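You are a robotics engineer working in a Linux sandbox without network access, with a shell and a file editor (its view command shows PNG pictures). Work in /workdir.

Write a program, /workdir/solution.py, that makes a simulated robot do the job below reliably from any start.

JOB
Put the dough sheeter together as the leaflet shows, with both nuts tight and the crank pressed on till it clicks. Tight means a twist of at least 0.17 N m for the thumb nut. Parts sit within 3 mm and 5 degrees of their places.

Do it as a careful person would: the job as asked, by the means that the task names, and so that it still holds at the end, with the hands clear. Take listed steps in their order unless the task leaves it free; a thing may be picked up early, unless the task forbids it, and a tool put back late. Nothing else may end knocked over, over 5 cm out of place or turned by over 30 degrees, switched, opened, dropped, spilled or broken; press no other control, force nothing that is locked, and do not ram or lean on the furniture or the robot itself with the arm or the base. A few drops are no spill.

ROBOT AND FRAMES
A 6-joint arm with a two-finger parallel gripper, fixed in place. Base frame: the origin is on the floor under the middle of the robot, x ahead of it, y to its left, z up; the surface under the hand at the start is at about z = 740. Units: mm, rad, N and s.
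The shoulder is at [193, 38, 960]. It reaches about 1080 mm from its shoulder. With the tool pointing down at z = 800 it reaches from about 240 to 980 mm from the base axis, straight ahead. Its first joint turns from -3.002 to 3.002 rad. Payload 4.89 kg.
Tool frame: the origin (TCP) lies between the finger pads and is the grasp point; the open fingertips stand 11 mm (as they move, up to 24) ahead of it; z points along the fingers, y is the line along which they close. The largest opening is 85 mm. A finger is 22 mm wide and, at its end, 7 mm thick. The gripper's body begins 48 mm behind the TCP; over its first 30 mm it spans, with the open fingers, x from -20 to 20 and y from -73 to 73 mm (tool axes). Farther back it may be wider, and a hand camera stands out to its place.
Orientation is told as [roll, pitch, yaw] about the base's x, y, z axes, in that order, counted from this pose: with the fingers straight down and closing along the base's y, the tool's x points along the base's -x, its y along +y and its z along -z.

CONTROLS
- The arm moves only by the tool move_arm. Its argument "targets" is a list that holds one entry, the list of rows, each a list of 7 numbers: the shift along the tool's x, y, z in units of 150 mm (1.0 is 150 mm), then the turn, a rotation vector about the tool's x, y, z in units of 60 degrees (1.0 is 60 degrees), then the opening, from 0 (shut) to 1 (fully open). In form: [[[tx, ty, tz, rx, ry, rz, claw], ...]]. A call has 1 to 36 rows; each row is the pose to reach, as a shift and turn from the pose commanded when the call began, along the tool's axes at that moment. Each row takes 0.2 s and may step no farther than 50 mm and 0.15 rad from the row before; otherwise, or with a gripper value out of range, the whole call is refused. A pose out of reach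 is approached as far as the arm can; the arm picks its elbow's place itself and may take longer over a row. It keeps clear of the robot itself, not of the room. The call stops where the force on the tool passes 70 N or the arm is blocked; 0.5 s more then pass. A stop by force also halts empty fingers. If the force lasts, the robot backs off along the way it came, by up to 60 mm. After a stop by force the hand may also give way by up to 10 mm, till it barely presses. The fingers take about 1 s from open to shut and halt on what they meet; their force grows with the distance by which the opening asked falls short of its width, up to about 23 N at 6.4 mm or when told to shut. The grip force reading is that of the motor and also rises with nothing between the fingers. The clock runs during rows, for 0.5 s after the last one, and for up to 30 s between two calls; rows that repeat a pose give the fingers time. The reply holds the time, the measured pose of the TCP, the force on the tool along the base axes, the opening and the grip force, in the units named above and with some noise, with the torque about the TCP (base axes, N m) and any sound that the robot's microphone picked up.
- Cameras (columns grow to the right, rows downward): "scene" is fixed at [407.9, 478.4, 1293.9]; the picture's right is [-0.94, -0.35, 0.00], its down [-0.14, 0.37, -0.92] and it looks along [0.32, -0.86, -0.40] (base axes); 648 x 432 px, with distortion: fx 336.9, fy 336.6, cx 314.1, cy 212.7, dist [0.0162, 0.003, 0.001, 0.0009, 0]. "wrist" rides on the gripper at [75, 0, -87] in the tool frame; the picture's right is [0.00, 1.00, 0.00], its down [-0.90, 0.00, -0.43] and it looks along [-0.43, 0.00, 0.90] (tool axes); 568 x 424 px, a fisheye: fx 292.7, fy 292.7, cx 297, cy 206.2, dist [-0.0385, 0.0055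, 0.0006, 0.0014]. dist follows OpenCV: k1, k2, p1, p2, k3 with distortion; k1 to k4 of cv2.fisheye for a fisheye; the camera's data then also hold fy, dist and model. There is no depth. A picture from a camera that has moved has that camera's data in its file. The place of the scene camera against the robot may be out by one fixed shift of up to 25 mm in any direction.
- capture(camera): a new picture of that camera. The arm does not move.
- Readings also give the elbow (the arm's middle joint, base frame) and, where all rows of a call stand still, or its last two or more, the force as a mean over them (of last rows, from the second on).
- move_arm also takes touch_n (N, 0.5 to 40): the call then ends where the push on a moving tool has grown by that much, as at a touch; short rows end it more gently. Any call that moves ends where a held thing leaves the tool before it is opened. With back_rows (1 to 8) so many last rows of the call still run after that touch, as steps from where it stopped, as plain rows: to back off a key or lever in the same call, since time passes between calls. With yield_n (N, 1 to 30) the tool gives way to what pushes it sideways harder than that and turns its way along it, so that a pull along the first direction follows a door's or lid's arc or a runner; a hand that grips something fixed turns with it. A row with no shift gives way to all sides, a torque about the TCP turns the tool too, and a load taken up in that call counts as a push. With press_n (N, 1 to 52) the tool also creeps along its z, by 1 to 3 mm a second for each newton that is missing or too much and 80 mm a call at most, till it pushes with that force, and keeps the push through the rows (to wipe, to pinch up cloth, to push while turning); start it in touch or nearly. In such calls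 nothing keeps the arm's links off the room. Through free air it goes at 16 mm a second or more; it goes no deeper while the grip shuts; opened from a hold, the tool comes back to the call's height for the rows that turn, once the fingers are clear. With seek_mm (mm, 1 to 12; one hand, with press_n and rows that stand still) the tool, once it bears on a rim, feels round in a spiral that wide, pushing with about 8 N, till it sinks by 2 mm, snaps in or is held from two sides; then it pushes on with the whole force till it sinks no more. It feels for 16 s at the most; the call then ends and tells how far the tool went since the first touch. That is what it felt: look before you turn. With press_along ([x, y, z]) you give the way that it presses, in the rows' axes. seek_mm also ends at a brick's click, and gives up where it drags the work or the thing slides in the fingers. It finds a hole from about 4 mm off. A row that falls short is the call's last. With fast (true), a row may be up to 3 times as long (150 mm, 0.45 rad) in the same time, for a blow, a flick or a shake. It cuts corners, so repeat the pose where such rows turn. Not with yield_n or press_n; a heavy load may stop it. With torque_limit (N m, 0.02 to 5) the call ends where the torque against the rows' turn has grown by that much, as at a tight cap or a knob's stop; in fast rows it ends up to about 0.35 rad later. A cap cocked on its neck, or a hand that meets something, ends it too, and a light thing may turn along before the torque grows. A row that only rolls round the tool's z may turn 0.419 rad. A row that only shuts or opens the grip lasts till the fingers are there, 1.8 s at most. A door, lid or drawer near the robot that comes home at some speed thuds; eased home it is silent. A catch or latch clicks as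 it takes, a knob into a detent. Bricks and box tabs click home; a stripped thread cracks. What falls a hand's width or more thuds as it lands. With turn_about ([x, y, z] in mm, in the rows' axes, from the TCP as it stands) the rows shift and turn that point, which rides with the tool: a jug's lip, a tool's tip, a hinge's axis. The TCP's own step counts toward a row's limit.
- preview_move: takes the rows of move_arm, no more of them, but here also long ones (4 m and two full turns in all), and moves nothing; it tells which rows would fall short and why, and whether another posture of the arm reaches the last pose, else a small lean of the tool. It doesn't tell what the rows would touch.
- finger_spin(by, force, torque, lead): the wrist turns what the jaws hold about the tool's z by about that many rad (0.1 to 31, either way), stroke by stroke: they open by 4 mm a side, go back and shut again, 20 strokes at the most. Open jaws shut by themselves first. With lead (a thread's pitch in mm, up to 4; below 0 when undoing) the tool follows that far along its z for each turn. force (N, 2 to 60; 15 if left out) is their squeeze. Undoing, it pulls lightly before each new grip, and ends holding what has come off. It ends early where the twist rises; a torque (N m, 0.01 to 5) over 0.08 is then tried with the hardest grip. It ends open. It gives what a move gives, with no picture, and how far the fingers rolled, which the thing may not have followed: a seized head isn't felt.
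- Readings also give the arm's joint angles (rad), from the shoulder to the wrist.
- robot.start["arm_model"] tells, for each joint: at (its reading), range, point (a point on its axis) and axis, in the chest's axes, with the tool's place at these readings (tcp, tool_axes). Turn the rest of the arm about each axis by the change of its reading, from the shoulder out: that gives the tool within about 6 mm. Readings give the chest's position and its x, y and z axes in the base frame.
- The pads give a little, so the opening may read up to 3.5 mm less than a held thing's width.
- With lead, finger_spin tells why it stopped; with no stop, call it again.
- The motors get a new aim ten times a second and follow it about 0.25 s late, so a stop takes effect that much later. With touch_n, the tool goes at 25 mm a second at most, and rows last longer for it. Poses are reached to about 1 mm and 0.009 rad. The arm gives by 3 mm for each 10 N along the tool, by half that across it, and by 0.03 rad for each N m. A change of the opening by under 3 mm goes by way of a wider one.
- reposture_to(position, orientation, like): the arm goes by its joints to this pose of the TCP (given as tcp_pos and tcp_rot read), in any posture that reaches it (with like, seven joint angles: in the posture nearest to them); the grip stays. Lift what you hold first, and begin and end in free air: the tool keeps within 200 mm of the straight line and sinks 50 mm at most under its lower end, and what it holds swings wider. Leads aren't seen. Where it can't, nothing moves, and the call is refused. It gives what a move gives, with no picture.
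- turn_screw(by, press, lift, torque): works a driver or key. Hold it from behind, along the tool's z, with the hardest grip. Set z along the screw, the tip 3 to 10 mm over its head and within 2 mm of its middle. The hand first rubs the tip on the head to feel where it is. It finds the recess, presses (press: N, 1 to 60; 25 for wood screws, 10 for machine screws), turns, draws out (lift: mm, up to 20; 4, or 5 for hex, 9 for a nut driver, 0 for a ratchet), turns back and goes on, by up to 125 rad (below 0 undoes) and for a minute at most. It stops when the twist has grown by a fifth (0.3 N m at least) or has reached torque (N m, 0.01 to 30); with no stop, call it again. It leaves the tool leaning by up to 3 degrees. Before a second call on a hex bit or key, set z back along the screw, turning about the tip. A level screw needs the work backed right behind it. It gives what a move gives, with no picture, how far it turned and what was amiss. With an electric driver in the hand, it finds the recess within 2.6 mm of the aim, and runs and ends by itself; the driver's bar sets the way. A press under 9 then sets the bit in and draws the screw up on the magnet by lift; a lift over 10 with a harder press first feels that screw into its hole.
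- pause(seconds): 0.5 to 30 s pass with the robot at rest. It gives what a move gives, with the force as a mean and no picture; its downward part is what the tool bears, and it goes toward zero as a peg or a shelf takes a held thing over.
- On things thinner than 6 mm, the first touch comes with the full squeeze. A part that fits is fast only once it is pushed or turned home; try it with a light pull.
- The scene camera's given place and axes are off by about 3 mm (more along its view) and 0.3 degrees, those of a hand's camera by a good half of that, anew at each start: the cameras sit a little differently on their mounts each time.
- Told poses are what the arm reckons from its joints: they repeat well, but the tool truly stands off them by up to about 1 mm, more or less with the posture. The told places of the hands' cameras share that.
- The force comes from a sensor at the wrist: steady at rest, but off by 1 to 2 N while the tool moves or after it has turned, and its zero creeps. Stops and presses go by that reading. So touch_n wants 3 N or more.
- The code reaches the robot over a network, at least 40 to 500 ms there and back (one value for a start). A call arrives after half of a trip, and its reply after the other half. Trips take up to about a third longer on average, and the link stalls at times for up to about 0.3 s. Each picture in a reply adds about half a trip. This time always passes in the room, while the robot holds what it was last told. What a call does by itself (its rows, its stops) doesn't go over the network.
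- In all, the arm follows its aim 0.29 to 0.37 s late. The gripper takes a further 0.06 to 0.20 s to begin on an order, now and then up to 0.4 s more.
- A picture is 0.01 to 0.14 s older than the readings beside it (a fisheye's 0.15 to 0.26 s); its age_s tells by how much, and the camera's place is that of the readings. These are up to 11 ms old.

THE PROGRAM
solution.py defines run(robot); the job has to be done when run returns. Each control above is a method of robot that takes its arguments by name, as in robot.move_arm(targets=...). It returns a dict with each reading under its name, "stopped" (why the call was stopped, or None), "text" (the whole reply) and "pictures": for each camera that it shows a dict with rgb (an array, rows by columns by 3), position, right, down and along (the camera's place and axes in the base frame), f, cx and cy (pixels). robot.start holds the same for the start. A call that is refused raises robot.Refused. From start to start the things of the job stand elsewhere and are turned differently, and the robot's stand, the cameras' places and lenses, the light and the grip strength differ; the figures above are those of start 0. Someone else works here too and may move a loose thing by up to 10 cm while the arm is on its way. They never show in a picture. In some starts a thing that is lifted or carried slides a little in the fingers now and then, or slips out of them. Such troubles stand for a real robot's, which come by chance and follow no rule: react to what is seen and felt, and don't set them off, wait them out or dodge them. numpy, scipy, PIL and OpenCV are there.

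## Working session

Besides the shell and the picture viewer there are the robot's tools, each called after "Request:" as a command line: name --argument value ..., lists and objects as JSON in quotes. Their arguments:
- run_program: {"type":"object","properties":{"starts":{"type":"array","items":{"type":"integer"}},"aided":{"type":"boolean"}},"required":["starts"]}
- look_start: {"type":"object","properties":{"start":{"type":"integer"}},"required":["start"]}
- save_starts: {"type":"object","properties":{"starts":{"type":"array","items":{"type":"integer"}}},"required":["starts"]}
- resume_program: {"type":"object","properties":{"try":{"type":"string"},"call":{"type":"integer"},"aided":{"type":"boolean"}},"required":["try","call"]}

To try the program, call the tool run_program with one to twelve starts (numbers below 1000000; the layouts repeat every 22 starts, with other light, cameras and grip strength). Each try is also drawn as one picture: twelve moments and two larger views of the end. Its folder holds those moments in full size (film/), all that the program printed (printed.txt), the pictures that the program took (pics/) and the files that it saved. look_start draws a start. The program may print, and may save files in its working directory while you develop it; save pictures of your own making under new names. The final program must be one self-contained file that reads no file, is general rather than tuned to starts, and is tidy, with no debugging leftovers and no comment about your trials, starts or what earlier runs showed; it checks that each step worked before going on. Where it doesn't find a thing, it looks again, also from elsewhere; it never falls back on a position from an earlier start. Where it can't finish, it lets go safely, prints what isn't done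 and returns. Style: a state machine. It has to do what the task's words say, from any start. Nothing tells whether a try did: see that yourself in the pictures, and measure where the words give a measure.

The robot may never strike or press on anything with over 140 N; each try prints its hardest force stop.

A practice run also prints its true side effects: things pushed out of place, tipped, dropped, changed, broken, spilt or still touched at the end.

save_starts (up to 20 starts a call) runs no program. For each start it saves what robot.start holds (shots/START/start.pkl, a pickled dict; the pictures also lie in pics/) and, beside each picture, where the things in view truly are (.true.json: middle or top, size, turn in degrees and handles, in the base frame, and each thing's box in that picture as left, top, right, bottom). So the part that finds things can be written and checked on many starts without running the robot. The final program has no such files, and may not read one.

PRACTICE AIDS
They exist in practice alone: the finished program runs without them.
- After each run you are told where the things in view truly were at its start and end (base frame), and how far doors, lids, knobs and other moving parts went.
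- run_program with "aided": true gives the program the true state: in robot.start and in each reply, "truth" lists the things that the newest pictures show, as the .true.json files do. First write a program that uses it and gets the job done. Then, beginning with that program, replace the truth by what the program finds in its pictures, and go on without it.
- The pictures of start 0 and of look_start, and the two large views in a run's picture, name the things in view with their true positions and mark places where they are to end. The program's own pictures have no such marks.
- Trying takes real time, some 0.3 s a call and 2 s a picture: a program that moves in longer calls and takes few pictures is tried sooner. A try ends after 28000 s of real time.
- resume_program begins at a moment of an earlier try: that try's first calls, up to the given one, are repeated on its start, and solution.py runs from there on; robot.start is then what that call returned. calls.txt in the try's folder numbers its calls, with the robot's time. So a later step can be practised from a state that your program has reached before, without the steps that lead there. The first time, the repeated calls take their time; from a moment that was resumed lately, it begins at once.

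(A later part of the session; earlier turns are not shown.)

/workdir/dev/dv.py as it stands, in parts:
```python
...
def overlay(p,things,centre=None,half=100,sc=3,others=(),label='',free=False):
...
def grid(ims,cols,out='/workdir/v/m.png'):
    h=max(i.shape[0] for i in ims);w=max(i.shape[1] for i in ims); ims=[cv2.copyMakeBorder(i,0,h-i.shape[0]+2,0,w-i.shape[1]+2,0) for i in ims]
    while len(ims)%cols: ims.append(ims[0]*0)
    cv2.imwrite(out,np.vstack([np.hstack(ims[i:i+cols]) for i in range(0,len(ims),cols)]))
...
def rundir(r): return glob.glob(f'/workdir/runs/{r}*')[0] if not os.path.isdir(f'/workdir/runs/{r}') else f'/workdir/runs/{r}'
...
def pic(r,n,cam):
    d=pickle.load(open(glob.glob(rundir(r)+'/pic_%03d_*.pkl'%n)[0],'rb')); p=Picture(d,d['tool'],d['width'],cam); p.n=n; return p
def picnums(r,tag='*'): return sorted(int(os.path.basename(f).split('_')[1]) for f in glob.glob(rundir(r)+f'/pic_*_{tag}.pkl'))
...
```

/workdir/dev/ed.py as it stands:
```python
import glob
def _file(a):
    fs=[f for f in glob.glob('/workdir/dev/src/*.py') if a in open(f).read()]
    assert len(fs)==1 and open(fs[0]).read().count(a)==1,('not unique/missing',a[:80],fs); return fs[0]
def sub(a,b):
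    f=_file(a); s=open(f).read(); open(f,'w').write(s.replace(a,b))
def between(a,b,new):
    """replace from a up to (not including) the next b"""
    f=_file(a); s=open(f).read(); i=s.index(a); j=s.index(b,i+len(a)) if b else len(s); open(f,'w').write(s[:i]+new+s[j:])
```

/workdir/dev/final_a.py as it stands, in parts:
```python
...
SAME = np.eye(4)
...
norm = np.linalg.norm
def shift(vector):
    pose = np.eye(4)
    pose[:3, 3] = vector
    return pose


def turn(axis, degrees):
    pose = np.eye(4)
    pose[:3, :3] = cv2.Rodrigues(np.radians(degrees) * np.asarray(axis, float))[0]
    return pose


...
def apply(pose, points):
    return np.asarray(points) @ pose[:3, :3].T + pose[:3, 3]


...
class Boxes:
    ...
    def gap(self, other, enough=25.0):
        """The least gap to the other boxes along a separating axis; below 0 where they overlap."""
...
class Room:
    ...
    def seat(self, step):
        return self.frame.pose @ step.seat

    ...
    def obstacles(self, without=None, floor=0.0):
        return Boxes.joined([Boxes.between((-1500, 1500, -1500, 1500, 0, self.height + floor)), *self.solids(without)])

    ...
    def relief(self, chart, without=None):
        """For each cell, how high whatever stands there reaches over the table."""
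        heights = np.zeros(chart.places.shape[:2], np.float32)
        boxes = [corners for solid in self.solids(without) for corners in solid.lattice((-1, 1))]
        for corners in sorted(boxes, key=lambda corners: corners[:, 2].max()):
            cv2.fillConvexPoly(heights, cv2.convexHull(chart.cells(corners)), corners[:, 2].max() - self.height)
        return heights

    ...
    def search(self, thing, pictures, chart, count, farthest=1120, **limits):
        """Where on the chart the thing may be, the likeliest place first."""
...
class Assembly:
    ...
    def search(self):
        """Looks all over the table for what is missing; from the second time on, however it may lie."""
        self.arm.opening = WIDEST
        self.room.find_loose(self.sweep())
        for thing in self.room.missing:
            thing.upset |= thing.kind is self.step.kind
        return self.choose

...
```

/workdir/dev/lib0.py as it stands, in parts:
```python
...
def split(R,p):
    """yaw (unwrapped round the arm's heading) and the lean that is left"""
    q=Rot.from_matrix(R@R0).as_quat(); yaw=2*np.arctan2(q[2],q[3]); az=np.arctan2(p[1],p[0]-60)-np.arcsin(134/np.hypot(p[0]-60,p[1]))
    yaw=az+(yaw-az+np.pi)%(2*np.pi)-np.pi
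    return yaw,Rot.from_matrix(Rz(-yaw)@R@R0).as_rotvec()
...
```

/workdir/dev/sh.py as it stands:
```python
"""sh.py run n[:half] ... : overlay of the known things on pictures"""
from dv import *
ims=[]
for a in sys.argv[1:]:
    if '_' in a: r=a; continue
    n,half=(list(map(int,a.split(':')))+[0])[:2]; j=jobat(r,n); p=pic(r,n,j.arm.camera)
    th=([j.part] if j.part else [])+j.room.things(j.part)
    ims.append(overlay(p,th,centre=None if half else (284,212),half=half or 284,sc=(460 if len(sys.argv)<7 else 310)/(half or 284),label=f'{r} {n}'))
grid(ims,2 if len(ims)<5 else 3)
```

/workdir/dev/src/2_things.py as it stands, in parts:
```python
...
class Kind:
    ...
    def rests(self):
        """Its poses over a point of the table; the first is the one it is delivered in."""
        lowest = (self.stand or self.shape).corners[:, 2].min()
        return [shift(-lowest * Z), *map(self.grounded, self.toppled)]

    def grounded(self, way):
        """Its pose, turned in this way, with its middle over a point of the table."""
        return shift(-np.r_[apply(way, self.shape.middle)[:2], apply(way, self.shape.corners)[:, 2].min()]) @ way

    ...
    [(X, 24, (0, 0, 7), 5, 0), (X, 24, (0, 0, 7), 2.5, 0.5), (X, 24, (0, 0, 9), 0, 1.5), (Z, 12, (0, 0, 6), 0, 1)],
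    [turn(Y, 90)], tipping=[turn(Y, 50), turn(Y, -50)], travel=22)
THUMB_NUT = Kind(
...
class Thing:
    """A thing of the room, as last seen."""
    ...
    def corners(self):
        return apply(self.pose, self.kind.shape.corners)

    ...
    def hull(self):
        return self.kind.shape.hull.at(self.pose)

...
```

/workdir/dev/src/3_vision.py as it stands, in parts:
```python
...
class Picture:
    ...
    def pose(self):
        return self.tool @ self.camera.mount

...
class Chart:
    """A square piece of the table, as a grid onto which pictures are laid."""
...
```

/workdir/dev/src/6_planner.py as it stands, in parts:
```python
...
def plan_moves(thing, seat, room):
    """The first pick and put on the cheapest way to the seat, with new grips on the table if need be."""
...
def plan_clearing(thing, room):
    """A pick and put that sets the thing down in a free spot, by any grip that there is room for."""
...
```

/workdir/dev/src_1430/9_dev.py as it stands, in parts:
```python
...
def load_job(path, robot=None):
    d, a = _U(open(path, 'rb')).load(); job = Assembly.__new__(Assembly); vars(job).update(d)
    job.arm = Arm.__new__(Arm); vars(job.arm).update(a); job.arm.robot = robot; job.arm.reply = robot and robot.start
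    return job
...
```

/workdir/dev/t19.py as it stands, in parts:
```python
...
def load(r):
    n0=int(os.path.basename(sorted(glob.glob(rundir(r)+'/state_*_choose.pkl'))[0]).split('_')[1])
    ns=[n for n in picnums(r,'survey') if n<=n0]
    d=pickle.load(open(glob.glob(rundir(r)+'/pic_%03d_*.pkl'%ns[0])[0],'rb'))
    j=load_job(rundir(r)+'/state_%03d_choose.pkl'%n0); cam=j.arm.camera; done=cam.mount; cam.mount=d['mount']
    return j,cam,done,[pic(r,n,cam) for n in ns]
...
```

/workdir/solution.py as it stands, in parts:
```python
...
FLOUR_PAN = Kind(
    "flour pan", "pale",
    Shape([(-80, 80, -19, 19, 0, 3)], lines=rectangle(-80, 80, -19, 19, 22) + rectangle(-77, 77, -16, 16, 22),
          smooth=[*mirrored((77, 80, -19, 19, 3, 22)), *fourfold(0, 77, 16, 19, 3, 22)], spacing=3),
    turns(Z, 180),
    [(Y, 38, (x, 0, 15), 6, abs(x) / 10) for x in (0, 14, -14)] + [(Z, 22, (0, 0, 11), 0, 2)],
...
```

```bash
cd /workdir; cat > dev/chk.sh <<'E'
for d in /workdir/runs/$1_start*; do python - $d <<'P'
import re,sys,numpy as np
d=sys.argv[1]; L=open(d+'/log.txt').read().split('\n'); st=''; big=[]
for l in L:
    if re.match('[A-Z_]+ \[',l): st=l.split(' call')[0]
    m=re.search(r' F\[([^\]]*)\]',l)
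    if m: big.append((round(float(np.linalg.norm([float(x) for x in m[1].split()]))),st))
T='\n'.join(L)
g=[l for l in L if 'guides crank' in l]
print(d.split('/')[-1],'snap',T.count('snap'),'tight',T.count('torque asked'),'seek',T.count("'seek_mm'"),max(big),g[-1][18:] if g else None,L[-2].split('calls')[-1])
P
done
E
bash dev/chk.sh 030 2>&1 | grep -v -E "Warning|re.match"; grep -E "^(TROUBLE|SET_DOWN|NUDGE|MAKE_ROOM|SEARCH|EXAMINE)" runs/030_start7[469]/log.txt | cut -c1-110
```

```text
030_start74 snap 1 tight 2 seek 1 (8, 'CARRY [take-off table]')  ('(-0.07  0.18 -1.61 | 0.16  0.05  0.10)', '0.56')  408 cpu 158 wall 1894 left 0 MB 275
030_start75 snap 1 tight 2 seek 3 (16, 'INSERT [feed table]')  ('(-0.23  0.17 -0.81 |-0.04 -0.06 -0.02)', '0.45')  332 cpu 115 wall 1701 left 0 MB 270
030_start76 snap 1 tight 2 seek 2 (13, 'INSERT [right cap bar]')  ('( 0.35 -0.41 -0.75 |-0.15 -0.15  0.44)', '0.48')  371 cpu 116 wall 1748 left 0 MB 327
030_start77 snap 1 tight 2 seek 0 (10, 'VERIFY [crank]')  ('( 0.12 -0.30 -0.62 |-0.15  0.01  0.09)', '0.45')  298 cpu 101 wall 1559 left 0 MB 272
030_start78 snap 1 tight 2 seek 4 (8, 'INSERT [plain roller]')  ('( 0.27 -0.08 -0.66 | 0.17 -0.08  0.12)', '0.49')  322 cpu 99 wall 1700 left 0 MB 272
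030_start79 snap 1 tight 2 seek 0 (7, 'SCREW [right thumb nut]')  ('(-0.11 -0.25 -0.57 |-0.12  0.04  0.31)', '0.56')  348 cpu 138 wall 1682 left 0 MB 269
030_start80 snap 1 tight 2 seek 2 (9, 'PRESS_ON [crank]')  ('(-0.11  0.23 -0.67 | 0.16  0.03 -0.09)', '0.60')  330 cpu 99 wall 1631 left 0 MB 276
030_start81 snap 1 tight 2 seek 1 (10, 'SCREW [right thumb nut]')  ('( 0.26 -0.52 -0.80 |-0.19  0.00  0.06)', '0.50')  353 cpu 123 wall 1658 left 0 MB 270
030_start82 snap 1 tight 2 seek 2 (8, 'INSERT [take-off table]')  ('(-0.16 -0.00 -0.77 | 0.14  0.04 -0.27)', '0.52')  327 cpu 109 wall 1585 left 0 MB 274
runs/030_start74/log.txt:TROUBLE stopped in row 11: the held thing left the tool; the commanded pose is now th
runs/030_start74/log.txt:EXAMINE [take-off table] call 56 cpu 51
runs/030_start74/log.txt:TROUBLE stopped in row 7: the held thing left the tool; the commanded pose is now the
runs/030_start74/log.txt:EXAMINE [right gap block] call 161 cpu 78
runs/030_start74/log.txt:SET_DOWN [right gap block] call 173 cpu 94
runs/030_start74/log.txt:SET_DOWN [right gap block] call 184 cpu 98
runs/030_start74/log.txt:EXAMINE [right gap block] call 189 cpu 99
runs/030_start74/log.txt:TROUBLE stopped in row 10: the held thing left the tool; the commanded pose is now th
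runs/030_start74/log.txt:EXAMINE [left top block] call 249 cpu 117
runs/030_start74/log.txt:SET_DOWN [left top block] call 261 cpu 125
runs/030_start74/log.txt:SET_DOWN [left top block] call 272 cpu 130
runs/030_start74/log.txt:EXAMINE [left top block] call 277 cpu 132
runs/030_start74/log.txt:TROUBLE it has slid far in the fingers
runs/030_start74/log.txt:TROUBLE it has slid far in the fingers
runs/030_start74/log.txt:SET_DOWN [crank] call 388 cpu 156
runs/030_start76/log.txt:MAKE_ROOM [flour pan] call 47 cpu 51
runs/030_start76/log.txt:SET_DOWN [flour pan] call 53 cpu 54
runs/030_start76/log.txt:SET_DOWN [take-off table] call 80 cpu 60
runs/030_start76/log.txt:TROUBLE it has been moved
runs/030_start76/log.txt:SET_DOWN [right top block] call 246 cpu 94
runs/030_start76/log.txt:SET_DOWN [right thumb nut] call 320 cpu 108
runs/030_start76/log.txt:SET_DOWN [crank] call 351 cpu 115
runs/030_start79/log.txt:TROUBLE stopped in row 30: the held thing left the tool; the commanded pose is now th
runs/030_start79/log.txt:EXAMINE [flour pan] call 42 cpu 51
runs/030_start79/log.txt:TROUBLE stopped in row 5: the held thing left the tool; the commanded pose is now the
runs/030_start79/log.txt:EXAMINE [left bed block] call 100 cpu 73
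runs/030_start79/log.txt:TROUBLE stopped in row 10: the held thing left the tool; the commanded pose is now th
runs/030_start79/log.txt:EXAMINE [right bed block] call 131 cpu 89
runs/030_start79/log.txt:TROUBLE stopped in row 9: the held thing left the tool; the commanded pose is now the
runs/030_start79/log.txt:EXAMINE [right bed block] call 145 cpu 98
```

```bash
cd /workdir/dev; export OMP_NUM_THREADS=1 OPENBLAS_NUM_THREADS=1; cat > t40.py <<'E'
from dv import *
import re,collections
C=collections.defaultdict(list)
for f in sorted(glob.glob('/workdir/runs/0[123]*/log.txt')):
    d=os.path.dirname(f); r=os.path.basename(d)
    if int(r[:3])<18: continue
    L=[l for l in open(f) if re.match('[A-Z]',l)]
    for i,l in enumerate(L):
        if l.startswith('TROUBLE') and ('DROP' in l or 'left the tool' in l):
            step=re.search(r'\[(.*)\]',L[i-1])[1]
            nxt=next((m for m in L[i+1:] if m.startswith('PREPARE')),None)
            kind=re.sub('^(left|right) ','',step); tag=('' if 'DROP' in l else '*')
            if not nxt or step not in nxt: C[kind].append(tag+'?'+r); continue
            n=int(re.search(r'call (\d+)',nxt)[1])
            try: j=load_job(f'{d}/state_{n:03d}_prepare.pkl')
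            except Exception as e: continue
            C[kind].append(tag+'%d/%d'%(round(np.degrees(np.arccos(np.clip(j.part.pose[2,2],-1,1)))),j.part.corners[:,2].min()-j.room.height))
for k,v in C.items(): print(k,len(v),' '.join(v))
E
python t40.py
```

```text
bed block 19 *0/0 0/0 0/0 90/0 0/0 0/0 90/0 *90/0 0/0 0/0 0/0 0/0 *0/0 0/0 0/0 0/0 *0/0 *0/0 *0/0
thumb nut 5 *0/0 0/0 0/0 0/0 90/0
crank 11 *91/0 *90/0 *0/0 0/0 ?021_start51 0/0 *90/0 *0/0 90/0 90/0 90/0
gap block 6 *0/0 90/0 0/0 90/0 90/0 *90/0
top block 9 *0/0 *0/0 *90/10 ?021_start52 *0/0 *0/0 0/0 0/0 *90/0
flour pan 14 2/-1 180/0 180/0 0/0 0/0 0/0 0/0 0/0 0/0 12/0 7/0 0/0 0/0 *3/12
take-off table 6 ?021_start44 ?021_start48 90/0 0/0 0/0 *0/0
feed table 7 0/0 0/0 ?021_start50 *0/0 *180/0 0/0 90/0
finger guard 19 0/10 0/10 70/-1 0/10 0/10 98/0 11/9 117/0 0/10 10/8 90/0 4/13 4/13 ?028_start31 ?028_start32 5/13 0/23 89/0 90/0
cap bar 13 0/0 0/0 0/0 90/0 *90/0 0/0 5/-1 *0/0 0/0 0/0 0/0 0/0 0/0
drive roller 21 0/13 0/13 0/13 0/13 0/10 0/11 0/13 0/13 0/0 0/9 0/13 0/0 0/13 0/13 0/0 0/0 0/13 0/13 0/0 0/13 0/13
plain roller 3 0/0 0/0 0/13
```

```bash
cd /workdir/dev; export OMP_NUM_THREADS=1 OPENBLAS_NUM_THREADS=1; cat > t41.py <<'E'
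from dv import *
ims=[]
for f in sorted(glob.glob('/workdir/runs/0[12]*/state_*_prepare.pkl')):
    r=f.split('/')[-2]; n=int(f.split('_')[-2])
    if int(r[:3])<18 or n>90: continue
    try: j=load_job(f)
    except Exception: continue
    if j.part.kind is FLOUR_PAN and j.part.pose[2,2]<-.9:
        print(r,n); p=pic(r,max(k for k in picnums(r) if k<=n),j.arm.camera); ims.append(overlay(p,[j.part],half=130,sc=2,label=f'{r} {n}'))
grid(ims[:4],2)
E
python t41.py; cmp <(cat src/[1-9]*.py) ../solution.py && echo same
```

```text
021_start48 49
021_start48 66
021_start48 84
021_start50 49
021_start50 66
021_start50 83
same
```

View /workdir/v/m.png

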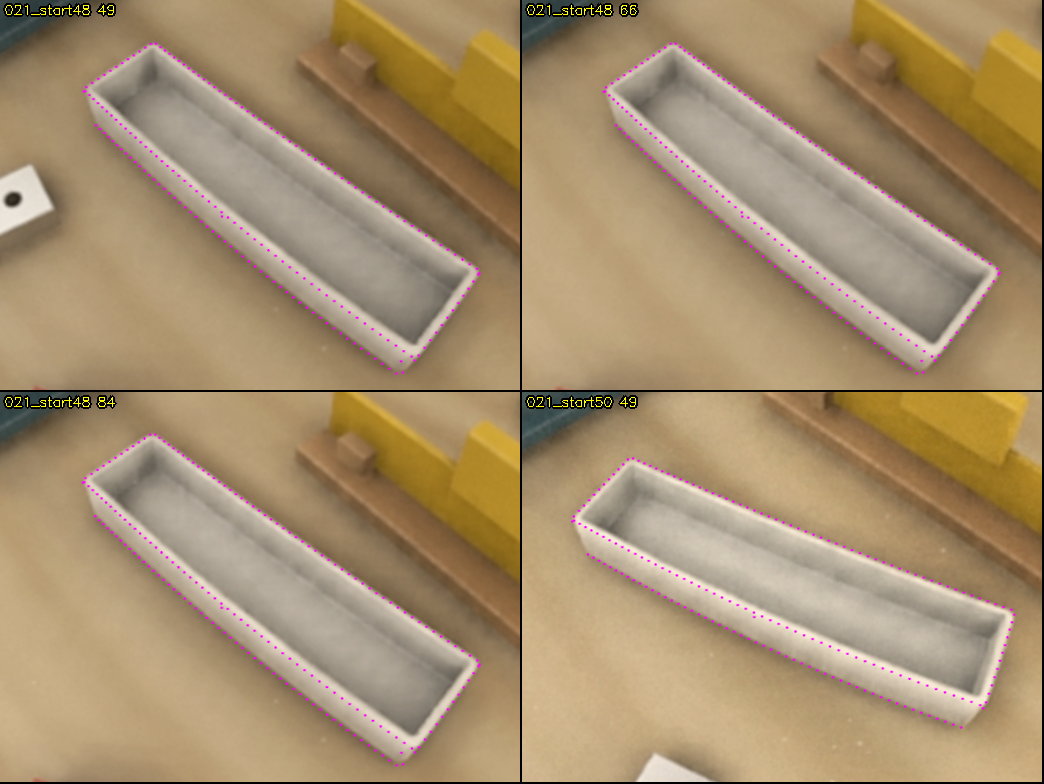

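Request:
run_program --starts '[83,84,85,86,1001,2002,3003,4004,5005]'

```text
start 83: the program ran to its end; ended at 1054 s after 302 calls; force stops 0; side effects: none; picture: runs/031_start83/film.png
truly, at the start (base frame, mm): feed table middle [821.0, -517.0, 789.0], turned -41.0 degrees; take-off table middle [589.0, -456.0, 772.0], turned 32.0 degrees; flour pan middle [457.0, -826.0, 751.0], turned 44.0 degrees; bed block middle [579.0, -647.0, 751.0], turned 112.0 degrees; bed block middle [341.0, -806.0, 751.0], turned -11.0 degrees; gap block middle [631.0, -540.0, 761.0], turned -155.0 degrees; gap block middle [213.0, -569.0, 761.0], turned 180.0 degrees; top block middle [70.0, -883.0, 750.0], turned 41.0 degrees; top block middle [252.0, -827.0, 750.0], turned -22.0 degrees; plain roller middle [561.0, -349.0, 774.0], turned -44.0 degrees; drive roller middle [497.0, -307.0, 774.0], turned -34.0 degrees; finger guard middle [273.0, -934.0, 776.0], turned -122.0 degrees; cap bar middle [203.0, -762.0, 746.0], turned -95.0 degrees; cap bar middle [176.0, -635.0, 746.0], turned -160.0 degrees; thumb nut middle [290.0, -404.0, 748.0], turned 165.0 degrees; thumb nut middle [83.0, -800.0, 748.0], turned -150.0 degrees
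truly, at the end (base frame, mm): feed table middle [429.0, -662.0, 803.0], turned -135.0 degrees; take-off table middle [350.0, -583.0, 786.0], turned -135.0 degrees; flour pan middle [389.0, -622.0, 765.0], turned -135.0 degrees; bed block middle [319.0, -692.0, 811.0], turned -135.0 degrees; gap block middle [319.0, -692.0, 843.0], turned -135.0 degrees; gap block middle [459.0, -552.0, 843.0], turned -135.0 degrees; top block middle [319.0, -692.0, 875.0], turned 46.0 degrees; top block middle [459.0, -552.0, 875.0], turned 45.0 degrees; plain roller middle [389.0, -622.0, 865.0], turned -45.0 degrees; drive roller middle [378.0, -633.0, 822.0], turned -45.0 degrees; finger guard middle [408.0, -643.0, 882.0], turned -135.0 degrees; cap bar middle [319.0, -692.0, 894.0], turned -135.0 degrees; cap bar middle [459.0, -553.0, 894.0], turned -135.0 degrees; thumb nut middle [438.0, -532.0, 908.0], turned 141.0 degrees; thumb nut middle [298.0, -672.0, 908.0], turned -167.0 degrees; crank middle [274.0, -738.0, 795.0], turned -44.0 degrees
The dough sheeter is put together.

start 84: the program ran to its end; ended at 1198 s after 363 calls; force stops 0; side effects: none; picture: runs/031_start84/film.png
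truly, at the start (base frame, mm): feed table middle [631.0, -680.0, 789.0], turned 34.0 degrees; take-off table middle [748.0, -463.0, 772.0], turned -126.0 degrees; flour pan middle [300.0, -724.0, 751.0], turned -47.0 degrees; bed block middle [871.0, -494.0, 751.0], turned 5.0 degrees; bed block middle [468.0, -832.0, 751.0], turned -28.0 degrees; gap block middle [861.0, -298.0, 761.0], turned 70.0 degrees; gap block middle [385.0, -484.0, 761.0], turned 66.0 degrees; top block middle [224.0, -896.0, 750.0], turned 45.0 degrees; top block middle [433.0, -931.0, 750.0], turned -161.0 degrees; plain roller middle [679.0, -308.0, 774.0], turned -41.0 degrees; drive roller middle [613.0, -269.0, 774.0], turned -31.0 degrees; finger guard middle [356.0, -858.0, 776.0], turned -132.0 degrees; cap bar middle [314.0, -642.0, 746.0], turned -117.0 degrees; cap bar middle [142.0, -687.0, 746.0], turned 123.0 degrees; thumb nut middle [281.0, -540.0, 748.0], turned -55.0 degrees; thumb nut middle [196.0, -710.0, 748.0], turned 2.0 degrees
truly, at the end (base frame, mm): feed table middle [535.0, -627.0, 803.0], turned -135.0 degrees; take-off table middle [456.0, -547.0, 786.0], turned 45.0 degrees; flour pan middle [495.0, -587.0, 765.0], turned -135.0 degrees; bed block middle [425.0, -657.0, 811.0], turned 45.0 degrees; gap block middle [425.0, -657.0, 843.0], turned 45.0 degrees; gap block middle [565.0, -516.0, 843.0], turned 45.0 degrees; top block middle [566.0, -517.0, 875.0], turned 45.0 degrees; top block middle [425.0, -657.0, 875.0], turned -135.0 degrees; plain roller middle [495.0, -587.0, 865.0], turned 135.0 degrees; drive roller middle [484.0, -598.0, 822.0], turned -45.0 degrees; finger guard middle [514.0, -607.0, 882.0], turned -135.0 degrees; cap bar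 middle [565.0, -517.0, 894.0], turned -135.0 degrees; cap bar middle [425.0, -657.0, 894.0], turned -135.0 degrees; thumb nut middle [544.0, -496.0, 908.0], turned -50.0 degrees; thumb nut middle [404.0, -636.0, 908.0], turned -8.0 degrees; crank middle [379.0, -702.0, 795.0], turned 135.0 degrees
right gap block: the fingers didn't get hold of it
The dough sheeter is put together.

start 85: the program ran to its end; ended at 849 s after 311 calls; force stops 0; side effects: none; picture: runs/031_start85/film.png
truly, at the start (base frame, mm): feed table middle [817.0, -389.0, 789.0], turned -141.0 degrees; take-off table middle [771.0, -301.0, 772.0], turned 45.0 degrees; flour pan middle [424.0, -678.0, 751.0], turned -144.0 degrees; bed block middle [972.0, -424.0, 751.0], turned 88.0 degrees; bed block middle [398.0, -613.0, 751.0], turned -43.0 degrees; gap block middle [751.0, -562.0, 761.0], turned 107.0 degrees; gap block middle [496.0, -883.0, 761.0], turned 73.0 degrees; top block middle [232.0, -610.0, 750.0], turned -52.0 degrees; top block middle [341.0, -776.0, 750.0], turned 114.0 degrees; plain roller middle [729.0, -220.0, 774.0], turned -48.0 degrees; drive roller middle [667.0, -174.0, 774.0], turned -38.0 degrees; finger guard middle [486.0, -759.0, 776.0], turned -133.0 degrees; cap bar middle [359.0, -545.0, 746.0], turned -124.0 degrees; cap bar middle [554.0, -788.0, 746.0], turned 126.0 degrees; thumb nut middle [416.0, -421.0, 748.0], turned 107.0 degrees; thumb nut middle [321.0, -608.0, 748.0], turned -90.0 degrees
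truly, at the end (base frame, mm): feed table middle [605.0, -556.0, 803.0], turned 45.0 degrees; take-off table middle [526.0, -476.0, 786.0], turned -135.0 degrees; flour pan middle [565.0, -516.0, 765.0], turned -135.0 degrees; bed block middle [496.0, -587.0, 811.0], turned 45.0 degrees; gap block middle [636.0, -446.0, 843.0], turned 45.0 degrees; gap block middle [495.0, -587.0, 843.0], turned 45.0 degrees; top block middle [636.0, -446.0, 875.0], turned 45.0 degrees; top block middle [495.0, -586.0, 875.0], turned -135.0 degrees; plain roller middle [566.0, -517.0, 865.0], turned 135.0 degrees; drive roller middle [553.0, -529.0, 822.0], turned -45.0 degrees; finger guard middle [586.0, -536.0, 882.0], turned -135.0 degrees; cap bar middle [636.0, -446.0, 894.0], turned -135.0 degrees; cap bar middle [451.0, -626.0, 746.0], turned -140.0 degrees; thumb nut middle [416.0, -421.0, 748.0], turned 107.0 degrees; thumb nut middle [321.0, -608.0, 748.0], turned -90.0 degrees; crank middle [267.0, -677.0, 775.0], turned -135.0 degrees
right cap bar: stopped in row 20: the held thing left the tool; the commanded pose is now the measured one
right cap bar: it isn't in its place
right cap bar: there is no way to grip it
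right cap bar: there is no way to grip it
right cap bar: there is no way to grip it
right cap bar: there is no way to grip it
Not done: the right cap bar isn't in its place; the left thumb nut isn't in its place; the right thumb nut isn't in its place; the crank isn't in its place.

start 86: the program ran to its end; ended at 1155 s after 311 calls; force stops 0; side effects: none; picture: runs/031_start86/film.png
truly, at the start (base frame, mm): feed table middle [782.0, -566.0, 789.0], turned -151.0 degrees; take-off table middle [663.0, -461.0, 772.0], turned -119.0 degrees; flour pan middle [340.0, -825.0, 751.0], turned -156.0 degrees; bed block middle [832.0, -308.0, 751.0], turned 111.0 degrees; bed block middle [553.0, -728.0, 751.0], turned -138.0 degrees; gap block middle [650.0, -645.0, 761.0], turned -122.0 degrees; gap block middle [139.0, -698.0, 761.0], turned -94.0 degrees; top block middle [182.0, -894.0, 750.0], turned -30.0 degrees; top block middle [288.0, -563.0, 750.0], turned 166.0 degrees; plain roller middle [644.0, -342.0, 774.0], turned -44.0 degrees; drive roller middle [580.0, -300.0, 774.0], turned -34.0 degrees; finger guard middle [444.0, -841.0, 776.0], turned -136.0 degrees; cap bar middle [274.0, -692.0, 746.0], turned 10.0 degrees; cap bar middle [120.0, -775.0, 746.0], turned -125.0 degrees; thumb nut middle [435.0, -450.0, 748.0], turned -173.0 degrees; thumb nut middle [391.0, -478.0, 748.0], turned 21.0 degrees
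truly, at the end (base frame, mm): feed table middle [499.0, -662.0, 803.0], turned 45.0 degrees; take-off table middle [420.0, -583.0, 786.0], turned -135.0 degrees; flour pan middle [460.0, -622.0, 765.0], turned -135.0 degrees; bed block middle [390.0, -692.0, 811.0], turned -135.0 degrees; gap block middle [389.0, -692.0, 843.0], turned -135.0 degrees; gap block middle [530.0, -552.0, 843.0], turned -135.0 degrees; top block middle [389.0, -692.0, 875.0], turned 45.0 degrees; top block middle [530.0, -552.0, 875.0], turned -135.0 degrees; plain roller middle [460.0, -622.0, 865.0], turned 135.0 degrees; drive roller middle [448.0, -634.0, 822.0], turned -45.0 degrees; finger guard middle [479.0, -643.0, 882.0], turned -135.0 degrees; cap bar middle [530.0, -552.0, 894.0], turned 45.0 degrees; cap bar middle [389.0, -692.0, 894.0], turned -135.0 degrees; thumb nut middle [369.0, -672.0, 908.0], turned 151.0 degrees; thumb nut middle [509.0, -532.0, 908.0], turned -4.0 degrees; crank middle [344.0, -738.0, 795.0], turned 134.0 degrees
The dough sheeter is put together.

start 1001: the program ran to its end; ended at 1159 s after 316 calls; force stops 0; side effects: none; picture: runs/031_start1001/film.png
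truly, at the start (base frame, mm): feed table middle [784.0, -511.0, 789.0], turned 36.0 degrees; take-off table middle [702.0, -401.0, 772.0], turned 68.0 degrees; flour pan middle [246.0, -812.0, 751.0], turned -119.0 degrees; bed block middle [796.0, -271.0, 751.0], turned -85.0 degrees; bed block middle [241.0, -714.0, 751.0], turned -34.0 degrees; gap block middle [677.0, -579.0, 761.0], turned -105.0 degrees; gap block middle [114.0, -905.0, 761.0], turned 12.0 degrees; top block middle [452.0, -823.0, 750.0], turned 73.0 degrees; top block middle [156.0, -631.0, 750.0], turned 27.0 degrees; plain roller middle [555.0, -319.0, 774.0], turned -40.0 degrees; drive roller middle [487.0, -282.0, 774.0], turned -30.0 degrees; finger guard middle [318.0, -849.0, 776.0], turned -135.0 degrees; cap bar middle [219.0, -657.0, 746.0], turned -48.0 degrees; cap bar middle [336.0, -450.0, 746.0], turned -19.0 degrees; thumb nut middle [114.0, -659.0, 748.0], turned -19.0 degrees; thumb nut middle [182.0, -568.0, 748.0], turned -2.0 degrees
truly, at the end (base frame, mm): feed table middle [463.0, -627.0, 803.0], turned -135.0 degrees; take-off table middle [385.0, -548.0, 786.0], turned 45.0 degrees; flour pan middle [425.0, -587.0, 765.0], turned -135.0 degrees; bed block middle [354.0, -657.0, 811.0], turned -135.0 degrees; gap block middle [495.0, -517.0, 843.0], turned -135.0 degrees; gap block middle [354.0, -657.0, 843.0], turned 45.0 degrees; top block middle [354.0, -657.0, 875.0], turned 45.0 degrees; top block middle [494.0, -516.0, 875.0], turned 45.0 degrees; plain roller middle [424.0, -587.0, 865.0], turned -45.0 degrees; drive roller middle [413.0, -598.0, 822.0], turned -45.0 degrees; finger guard middle [444.0, -607.0, 882.0], turned -135.0 degrees; cap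 bar middle [353.0, -657.0, 894.0], turned 45.0 degrees; cap bar middle [494.0, -517.0, 894.0], turned 45.0 degrees; thumb nut middle [334.0, -636.0, 908.0], turned -16.0 degrees; thumb nut middle [474.0, -496.0, 908.0], turned 10.0 degrees; crank middle [309.0, -703.0, 795.0], turned -44.0 degrees
left bed block: the fingers didn't get hold of it
The dough sheeter is put together.

start 2002: the program ran to its end; ended at 1117 s after 318 calls; force stops 0; side effects: none; picture: runs/031_start2002/film.png
truly, at the start (base frame, mm): feed table middle [756.0, -345.0, 789.0], turned -127.0 degrees; take-off table middle [663.0, -314.0, 772.0], turned -137.0 degrees; flour pan middle [441.0, -848.0, 751.0], turned -174.0 degrees; bed block middle [878.0, -218.0, 751.0], turned -4.0 degrees; bed block middle [271.0, -442.0, 751.0], turned 109.0 degrees; gap block middle [878.0, -363.0, 761.0], turned 41.0 degrees; gap block middle [223.0, -497.0, 761.0], turned -96.0 degrees; top block middle [350.0, -623.0, 750.0], turned 172.0 degrees; top block middle [152.0, -543.0, 750.0], turned -11.0 degrees; plain roller middle [656.0, -180.0, 774.0], turned -44.0 degrees; drive roller middle [592.0, -138.0, 774.0], turned -34.0 degrees; finger guard middle [391.0, -669.0, 776.0], turned -136.0 degrees; cap bar middle [166.0, -607.0, 746.0], turned 131.0 degrees; cap bar middle [109.0, -691.0, 746.0], turned 59.0 degrees; thumb nut middle [430.0, -279.0, 748.0], turned -2.0 degrees; thumb nut middle [332.0, -542.0, 748.0], turned -139.0 degrees
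truly, at the end (base frame, mm): feed table middle [534.0, -485.0, 803.0], turned 45.0 degrees; take-off table middle [455.0, -406.0, 786.0], turned -135.0 degrees; flour pan middle [495.0, -446.0, 765.0], turned -135.0 degrees; bed block middle [425.0, -516.0, 811.0], turned 45.0 degrees; gap block middle [425.0, -516.0, 843.0], turned 45.0 degrees; gap block middle [565.0, -375.0, 843.0], turned -135.0 degrees; top block middle [425.0, -516.0, 875.0], turned -135.0 degrees; top block middle [565.0, -375.0, 875.0], turned 45.0 degrees; plain roller middle [495.0, -446.0, 865.0], turned -45.0 degrees; drive roller middle [484.0, -457.0, 822.0], turned -45.0 degrees; finger guard middle [515.0, -465.0, 882.0], turned -135.0 degrees; cap bar middle [565.0, -376.0, 894.0], turned -135.0 degrees; cap bar middle [425.0, -516.0, 894.0], turned 45.0 degrees; thumb nut middle [544.0, -355.0, 908.0], turned -32.0 degrees; thumb nut middle [404.0, -495.0, 908.0], turned -171.0 degrees; crank middle [380.0, -562.0, 795.0], turned -45.0 degrees
The dough sheeter is put together.

start 3003: the program ran to its end; ended at 1268 s after 371 calls; force stops 0; side effects: none; picture: runs/031_start3003/film.png
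truly, at the start (base frame, mm): feed table middle [785.0, -511.0, 789.0], turned 36.0 degrees; take-off table middle [702.0, -401.0, 772.0], turned 68.0 degrees; flour pan middle [246.0, -812.0, 751.0], turned -119.0 degrees; bed block middle [796.0, -271.0, 751.0], turned -85.0 degrees; bed block middle [241.0, -714.0, 751.0], turned -34.0 degrees; gap block middle [677.0, -578.0, 761.0], turned -105.0 degrees; gap block middle [115.0, -905.0, 761.0], turned 12.0 degrees; top block middle [452.0, -823.0, 750.0], turned 73.0 degrees; top block middle [156.0, -631.0, 750.0], turned 27.0 degrees; plain roller middle [555.0, -319.0, 774.0], turned -40.0 degrees; drive roller middle [487.0, -282.0, 774.0], turned -29.0 degrees; finger guard middle [318.0, -849.0, 776.0], turned -135.0 degrees; cap bar middle [219.0, -657.0, 746.0], turned -48.0 degrees; cap bar middle [336.0, -449.0, 746.0], turned -19.0 degrees; thumb nut middle [114.0, -659.0, 748.0], turned -19.0 degrees; thumb nut middle [182.0, -568.0, 748.0], turned -2.0 degrees
truly, at the end (base frame, mm): feed table middle [464.0, -626.0, 803.0], turned 45.0 degrees; take-off table middle [385.0, -548.0, 786.0], turned 45.0 degrees; flour pan middle [424.0, -586.0, 765.0], turned -135.0 degrees; bed block middle [354.0, -657.0, 811.0], turned -135.0 degrees; gap block middle [495.0, -516.0, 843.0], turned -135.0 degrees; gap block middle [355.0, -657.0, 843.0], turned 45.0 degrees; top block middle [355.0, -657.0, 875.0], turned 44.0 degrees; top block middle [495.0, -516.0, 875.0], turned 45.0 degrees; plain roller middle [425.0, -586.0, 865.0], turned 135.0 degrees; drive roller middle [414.0, -598.0, 822.0], turned -45.0 degrees; finger guard middle [444.0, -607.0, 882.0], turned -135.0 degrees; cap bar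 middle [354.0, -656.0, 894.0], turned 45.0 degrees; cap bar middle [494.0, -517.0, 894.0], turned 45.0 degrees; thumb nut middle [334.0, -636.0, 908.0], turned -19.0 degrees; thumb nut middle [474.0, -496.0, 908.0], turned -6.0 degrees; crank middle [309.0, -702.0, 795.0], turned 134.0 degrees
take-off table: it has been moved
right gap block: stopped in row 7: the held thing left the tool; the commanded pose is now the measured one
The dough sheeter is put together.

start 4004: the program ran to its end; ended at 1113 s after 319 calls; force stops 0; side effects: none; picture: runs/031_start4004/film.png
truly, at the start (base frame, mm): feed table middle [756.0, -345.0, 789.0], turned -127.0 degrees; take-off table middle [663.0, -314.0, 772.0], turned -137.0 degrees; flour pan middle [441.0, -848.0, 751.0], turned -174.0 degrees; bed block middle [878.0, -218.0, 751.0], turned -4.0 degrees; bed block middle [271.0, -442.0, 751.0], turned 109.0 degrees; gap block middle [878.0, -363.0, 761.0], turned 41.0 degrees; gap block middle [223.0, -497.0, 761.0], turned -96.0 degrees; top block middle [350.0, -623.0, 750.0], turned 172.0 degrees; top block middle [152.0, -543.0, 750.0], turned -11.0 degrees; plain roller middle [656.0, -180.0, 774.0], turned -44.0 degrees; drive roller middle [592.0, -138.0, 774.0], turned -34.0 degrees; finger guard middle [391.0, -669.0, 776.0], turned -136.0 degrees; cap bar middle [166.0, -607.0, 746.0], turned 131.0 degrees; cap bar middle [109.0, -691.0, 746.0], turned 59.0 degrees; thumb nut middle [430.0, -279.0, 748.0], turned -2.0 degrees; thumb nut middle [332.0, -542.0, 748.0], turned -139.0 degrees
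truly, at the end (base frame, mm): feed table middle [535.0, -485.0, 803.0], turned 45.0 degrees; take-off table middle [455.0, -406.0, 786.0], turned -135.0 degrees; flour pan middle [495.0, -445.0, 765.0], turned 45.0 degrees; bed block middle [425.0, -516.0, 811.0], turned 45.0 degrees; bed block middle [566.0, -375.0, 811.0], turned 45.0 degrees; gap block middle [426.0, -516.0, 843.0], turned 45.0 degrees; gap block middle [566.0, -375.0, 843.0], turned -135.0 degrees; top block middle [426.0, -516.0, 875.0], turned -135.0 degrees; top block middle [565.0, -375.0, 875.0], turned 45.0 degrees; plain roller middle [495.0, -446.0, 865.0], turned -45.0 degrees; drive roller middle [484.0, -457.0, 822.0], turned -45.0 degrees; finger guard middle [515.0, -466.0, 882.0], turned -135.0 degrees; cap bar middle [565.0, -375.0, 894.0], turned -135.0 degrees; cap bar middle [425.0, -515.0, 894.0], turned 45.0 degrees; thumb nut middle [544.0, -355.0, 908.0], turned -18.0 degrees; thumb nut middle [404.0, -495.0, 908.0], turned -172.0 degrees
The dough sheeter is put together.

start 5005: the program ran to its end; ended at 1151 s after 298 calls; force stops 0; side effects: none; picture: runs/031_start5005/film.png
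truly, at the start (base frame, mm): feed table middle [784.0, -511.0, 789.0], turned 36.0 degrees; take-off table middle [702.0, -401.0, 772.0], turned 68.0 degrees; flour pan middle [246.0, -812.0, 751.0], turned -119.0 degrees; bed block middle [796.0, -271.0, 751.0], turned -85.0 degrees; bed block middle [241.0, -714.0, 751.0], turned -34.0 degrees; gap block middle [677.0, -579.0, 761.0], turned -105.0 degrees; gap block middle [114.0, -905.0, 761.0], turned 12.0 degrees; top block middle [452.0, -823.0, 750.0], turned 73.0 degrees; top block middle [156.0, -631.0, 750.0], turned 27.0 degrees; plain roller middle [555.0, -319.0, 774.0], turned -40.0 degrees; drive roller middle [487.0, -282.0, 774.0], turned -30.0 degrees; finger guard middle [318.0, -849.0, 776.0], turned -135.0 degrees; cap bar middle [219.0, -657.0, 746.0], turned -48.0 degrees; cap bar middle [336.0, -450.0, 746.0], turned -19.0 degrees; thumb nut middle [114.0, -659.0, 748.0], turned -19.0 degrees; thumb nut middle [182.0, -568.0, 748.0], turned -2.0 degrees
truly, at the end (base frame, mm): feed table middle [464.0, -627.0, 803.0], turned -135.0 degrees; take-off table middle [385.0, -547.0, 786.0], turned 45.0 degrees; flour pan middle [425.0, -587.0, 765.0], turned -135.0 degrees; bed block middle [354.0, -658.0, 811.0], turned -135.0 degrees; gap block middle [495.0, -517.0, 843.0], turned -135.0 degrees; gap block middle [354.0, -658.0, 843.0], turned 45.0 degrees; top block middle [354.0, -658.0, 875.0], turned 45.0 degrees; top block middle [494.0, -517.0, 875.0], turned 45.0 degrees; plain roller middle [424.0, -587.0, 865.0], turned -45.0 degrees; drive roller middle [414.0, -598.0, 822.0], turned 135.0 degrees; finger guard middle [444.0, -607.0, 882.0], turned -135.0 degrees; cap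 bar middle [354.0, -656.0, 894.0], turned 45.0 degrees; cap bar middle [494.0, -516.0, 894.0], turned 45.0 degrees; thumb nut middle [334.0, -636.0, 908.0], turned -19.0 degrees; thumb nut middle [474.0, -496.0, 908.0], turned -3.0 degrees; crank middle [309.0, -703.0, 795.0], turned -41.0 degrees
The dough sheeter is put together.
```

```bash
cd /workdir/dev; export OMP_NUM_THREADS=1 OPENBLAS_NUM_THREADS=1; grep -E "^[A-Z]|guides" ../runs/031_start85/log.txt | tail -52 | head -24 | cut -c1-140; ls ../runs/031_start85/pic_*examine* | head -3; python sh.py 031_start85 $(ls ../runs/031_start85/pic_*examine* | head -3 | sed -E 's/.*pic_([0-9]+).*/\1:130/'); python - <<'E'
import cv2
im=cv2.imread('/workdir/v/m.png'); cv2.imwrite('/workdir/v/m.png',cv2.resize(im,None,fx=.7,fy=.7,interpolation=cv2.INTER_AREA))
E
```

```text
LOCATE [right cap bar] call 252 cpu 80
PREPARE [right cap bar] call 254 cpu 80
MAKE_ROOM [right cap bar] call 254 cpu 80
REACH [right cap bar] call 254 cpu 82
GRASP [right cap bar] call 257 cpu 82
CARRY [right cap bar] call 259 cpu 82
SET_DOWN [right cap bar] call 260 cpu 82
RELEASE [right cap bar] call 261 cpu 82
CHOOSE [right cap bar] call 263 cpu 82
LOCATE [right cap bar] call 263 cpu 82
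PREPARE [right cap bar] call 265 cpu 83
REACH [right cap bar] call 265 cpu 83
GRASP [right cap bar] call 268 cpu 83
CARRY [right cap bar] call 270 cpu 83
TROUBLE stopped in row 20: the held thing left the tool; the commanded pose is now the measured one
RECOVER [right cap bar] call 271 cpu 83
VERIFY [right cap bar] call 273 cpu 83
      guides right cap bar None
      guides right cap bar None
      guides right cap bar None
TROUBLE it isn't in its place
RECOVER [right cap bar] call 278 cpu 85
CHOOSE [right cap bar] call 278 cpu 85
LOCATE [right cap bar] call 278 cpu 85
../runs/031_start85/pic_282_examine.pkl
../runs/031_start85/pic_284_examine.pkl
../runs/031_start85/pic_286_examine.pkl
```

View /workdir/v/m.png

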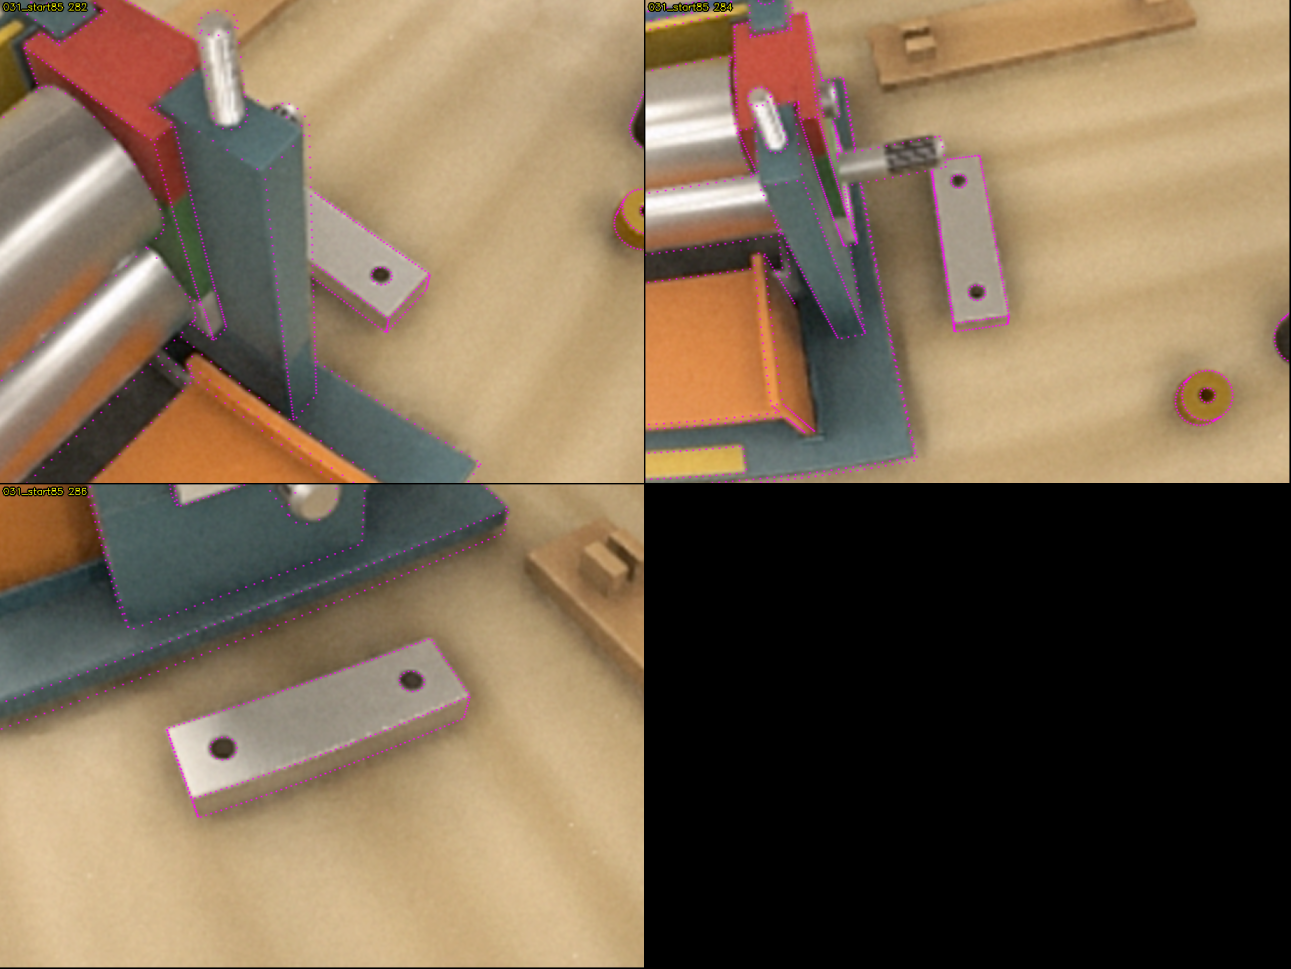

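```bash
cd /workdir/dev; export OMP_NUM_THREADS=1 OPENBLAS_NUM_THREADS=1; cat > t42.py <<'E'
"""coverage of grips for parts fallen round the frame"""
from dv import *
import collections,re
RUNS=['030_start74','030_start79','031_start83','030_start80','031_start86']
def states(r):
    out={}
    for l in open(rundir(r)+'/log.txt'):
        m=re.match(r'ALIGN \[(.*)\] call (\d+)',l)
        if m: out.setdefault(m[1],rundir(r)+'/state_%03d_align.pkl'%int(m[2]))
    return out
def cases(names,N,seed=0):
    rng=np.random.default_rng(seed)
    for r in RUNS:
        for name,f in states(r).items():
            if not any(n in name for n in names): continue
            j=load_job(f); room=j.room; k=j.step.kind; F=room.frame.pose; obs=room.obstacles(); got=0
            while got<N:
                rest=k.grounded(SAME) if rng.random()<.55 else k.rests[rng.integers(1,len(k.rests))]
                c=apply(j.step.seat,k.shape.middle)[:2]+rng.normal(0,55,2)+(0,-20)
                yaw=rng.uniform(0,360) if rng.random()<.5 else rng.normal(0,20)
                P=F@shift((*c,0))@turn(Z,yaw)@rest; t=Thing(k,P,.6,True,True)
                rel=room.relief(Chart(t.middle,8)); lev=np.median(rel)
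                if np.ptp(rel)>1 or lev>101 or 18<lev<60: continue
                t.pose=shift((lev+.02)*Z)@P
                if t.hull.gap(obs)<-.1: continue
                got+=1; room.loose.append(t); j.part=t
                yield j,t,(name,r,np.round(c).tolist(),round(yaw),round(float(lev)),round(rest[2,2]))
                room.loose.remove(t)
if __name__=='__main__':
    C=collections.defaultdict(list); bad=[]
    for j,t,tag in cases(sys.argv[2:],int(sys.argv[1])):
        ok=bool(plan_clearing(t,j.room)) or bool(plan_moves(t,j.room.seat(j.step),j.room))
        C[t.kind.name,tag[4]].append(ok)
        if not ok: bad.append(tag)
    for k,v in sorted(C.items()): print(k,sum(v),'/',len(v))
    pickle.dump(bad,open('/tmp/bad_%s.pkl'%sys.argv[2],'wb'))
E
(time timeout 560 python t42.py 8 cap nut top > /tmp/a.txt 2>&1) 2>&1 | grep real & (time timeout 560 python t42.py 8 bed gap crank > /tmp/b.txt 2>&1) 2>&1 | grep real; wait; cat /tmp/a.txt /tmp/b.txt
```

```text
real	1m34.461s
real	7m39.390s
('cap bar', 0) 53 / 68
('cap bar', 66) 6 / 11
('cap bar', 100) 1 / 1
('thumb nut', 0) 50 / 53
('thumb nut', 10) 1 / 1
('thumb nut', 13) 5 / 5
('thumb nut', 66) 12 / 17
('thumb nut', 100) 3 / 4
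('top block', 0) 57 / 58
('top block', 13) 4 / 5
('top block', 66) 12 / 14
('top block', 100) 2 / 3
('bed block', 0) 55 / 57
('bed block', 13) 3 / 4
('bed block', 66) 15 / 15
('bed block', 100) 4 / 4
('crank', 0) 40 / 40
('gap block', 0) 58 / 58
('gap block', 13) 5 / 5
('gap block', 66) 13 / 13
('gap block', 100) 4 / 4
```

```bash
cd /workdir/dev; export OMP_NUM_THREADS=1 OPENBLAS_NUM_THREADS=1; cat > e1.py <<'E'
from ed import *
sub('''    [turn(Y, 90)], tipping=[turn(Y, 50), turn(Y, -50)], travel=22)''','''    [turn(Y, 90)], [(X, 24, (0, 30, 8), 3, 2), (X, 24, (0, 34, 9), 0, 3), (Z, 12, (5, 30, 6), 3, 2)],
    tipping=[turn(Y, 50), turn(Y, -50)], travel=22)''')
E
python e1.py; (timeout 400 python t42.py 8 cap > /tmp/a.txt 2>&1; python -c "
import pickle
for b in pickle.load(open('/tmp/bad_cap.pkl','rb')): print(b)" >> /tmp/a.txt) & timeout 400 python t42.py 8 pan guard table > /tmp/b.txt 2>&1; wait; cat /tmp/a.txt /tmp/b.txt; grep -A3 -E "^GRASP \[(right cap|flour)" ../runs/031_start85/log.txt | cut -c1-130
```

```text
('cap bar', 0) 60 / 68
('cap bar', 13) 1 / 1
('cap bar', 66) 6 / 9
('cap bar', 100) 2 / 2
('right cap bar', '030_start74', [28.0, -52.0], 242, 66, 0)
('left cap bar', '030_start79', [-136.0, 43.0], -4, 0, 1)
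('left cap bar', '030_start79', [-139.0, 48.0], 0, 0, 1)
('right cap bar', '030_start79', [129.0, 30.0], 7, 0, 0)
('left cap bar', '031_start83', [-141.0, 9.0], 351, 0, 0)
('left cap bar', '031_start83', [-138.0, 3.0], 3, 0, 1)
('left cap bar', '031_start83', [-134.0, 9.0], 5, 0, 1)
('right cap bar', '030_start80', [12.0, -61.0], 110, 66, 1)
('right cap bar', '030_start80', [10.0, -50.0], 281, 66, 1)
('right cap bar', '031_start86', [170.0, -39.0], -30, 0, 0)
('right cap bar', '031_start86', [128.0, 25.0], -6, 0, 0)
('feed table', 0) 2 / 2
('feed table', 13) 18 / 18
('feed table', 66) 20 / 20
('finger guard', 0) 29 / 30
('finger guard', 13) 1 / 1
('finger guard', 66) 4 / 4
('finger guard', 100) 5 / 5
('flour pan', 0) 19 / 22
('flour pan', 13) 17 / 17
('flour pan', 16) 1 / 1
('take-off table', 0) 14 / 14
('take-off table', 12) 1 / 1
('take-off table', 13) 25 / 25
GRASP [flour pan] call 41 cpu 45
    #42 t128 move_a3  p[228.9  12.5  32.4] F[ 0.3  0.8 -0.1] M[-0.12  0.04 -0.  ] w38.0 g26  
    #43 t130 move_a5  p[228.6  12.8  52. ] F[-0.3  0.3 -1.3] M[-0.03 -0.04 -0.02] w38.0 g26  
CARRY [flour pan] call 43 cpu 45
--
GRASP [right cap bar] call 257 cpu 82
    #258 t696 move_a3  p[199.8 183.4  28.4] F[0.4 0.1 0.1] M[0.01 0.08 0.  ] w24.8 g26  
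    #259 t698 move_a5  p[199.8 183.4  48.8] F[ 0.1  0.4 -1.5] M[-0.04  0.01 -0.02] w24.4 g26  
CARRY [right cap bar] call 259 cpu 82
--
GRASP [right cap bar] call 268 cpu 83
    #269 t724 move_a3  p[ 481.2 -112.    26.4] F[ 0.4 -0.6  1.1] M[0.08 0.07 0.  ] w24.0 g26  
    #270 t726 move_a5  p[ 481.3 -112.1   45.7] F[ 0.2 -0.4 -0.7] M[ 0.06  0.03 -0.01] w24.0 g26  
CARRY [right cap bar] call 270 cpu 83
```

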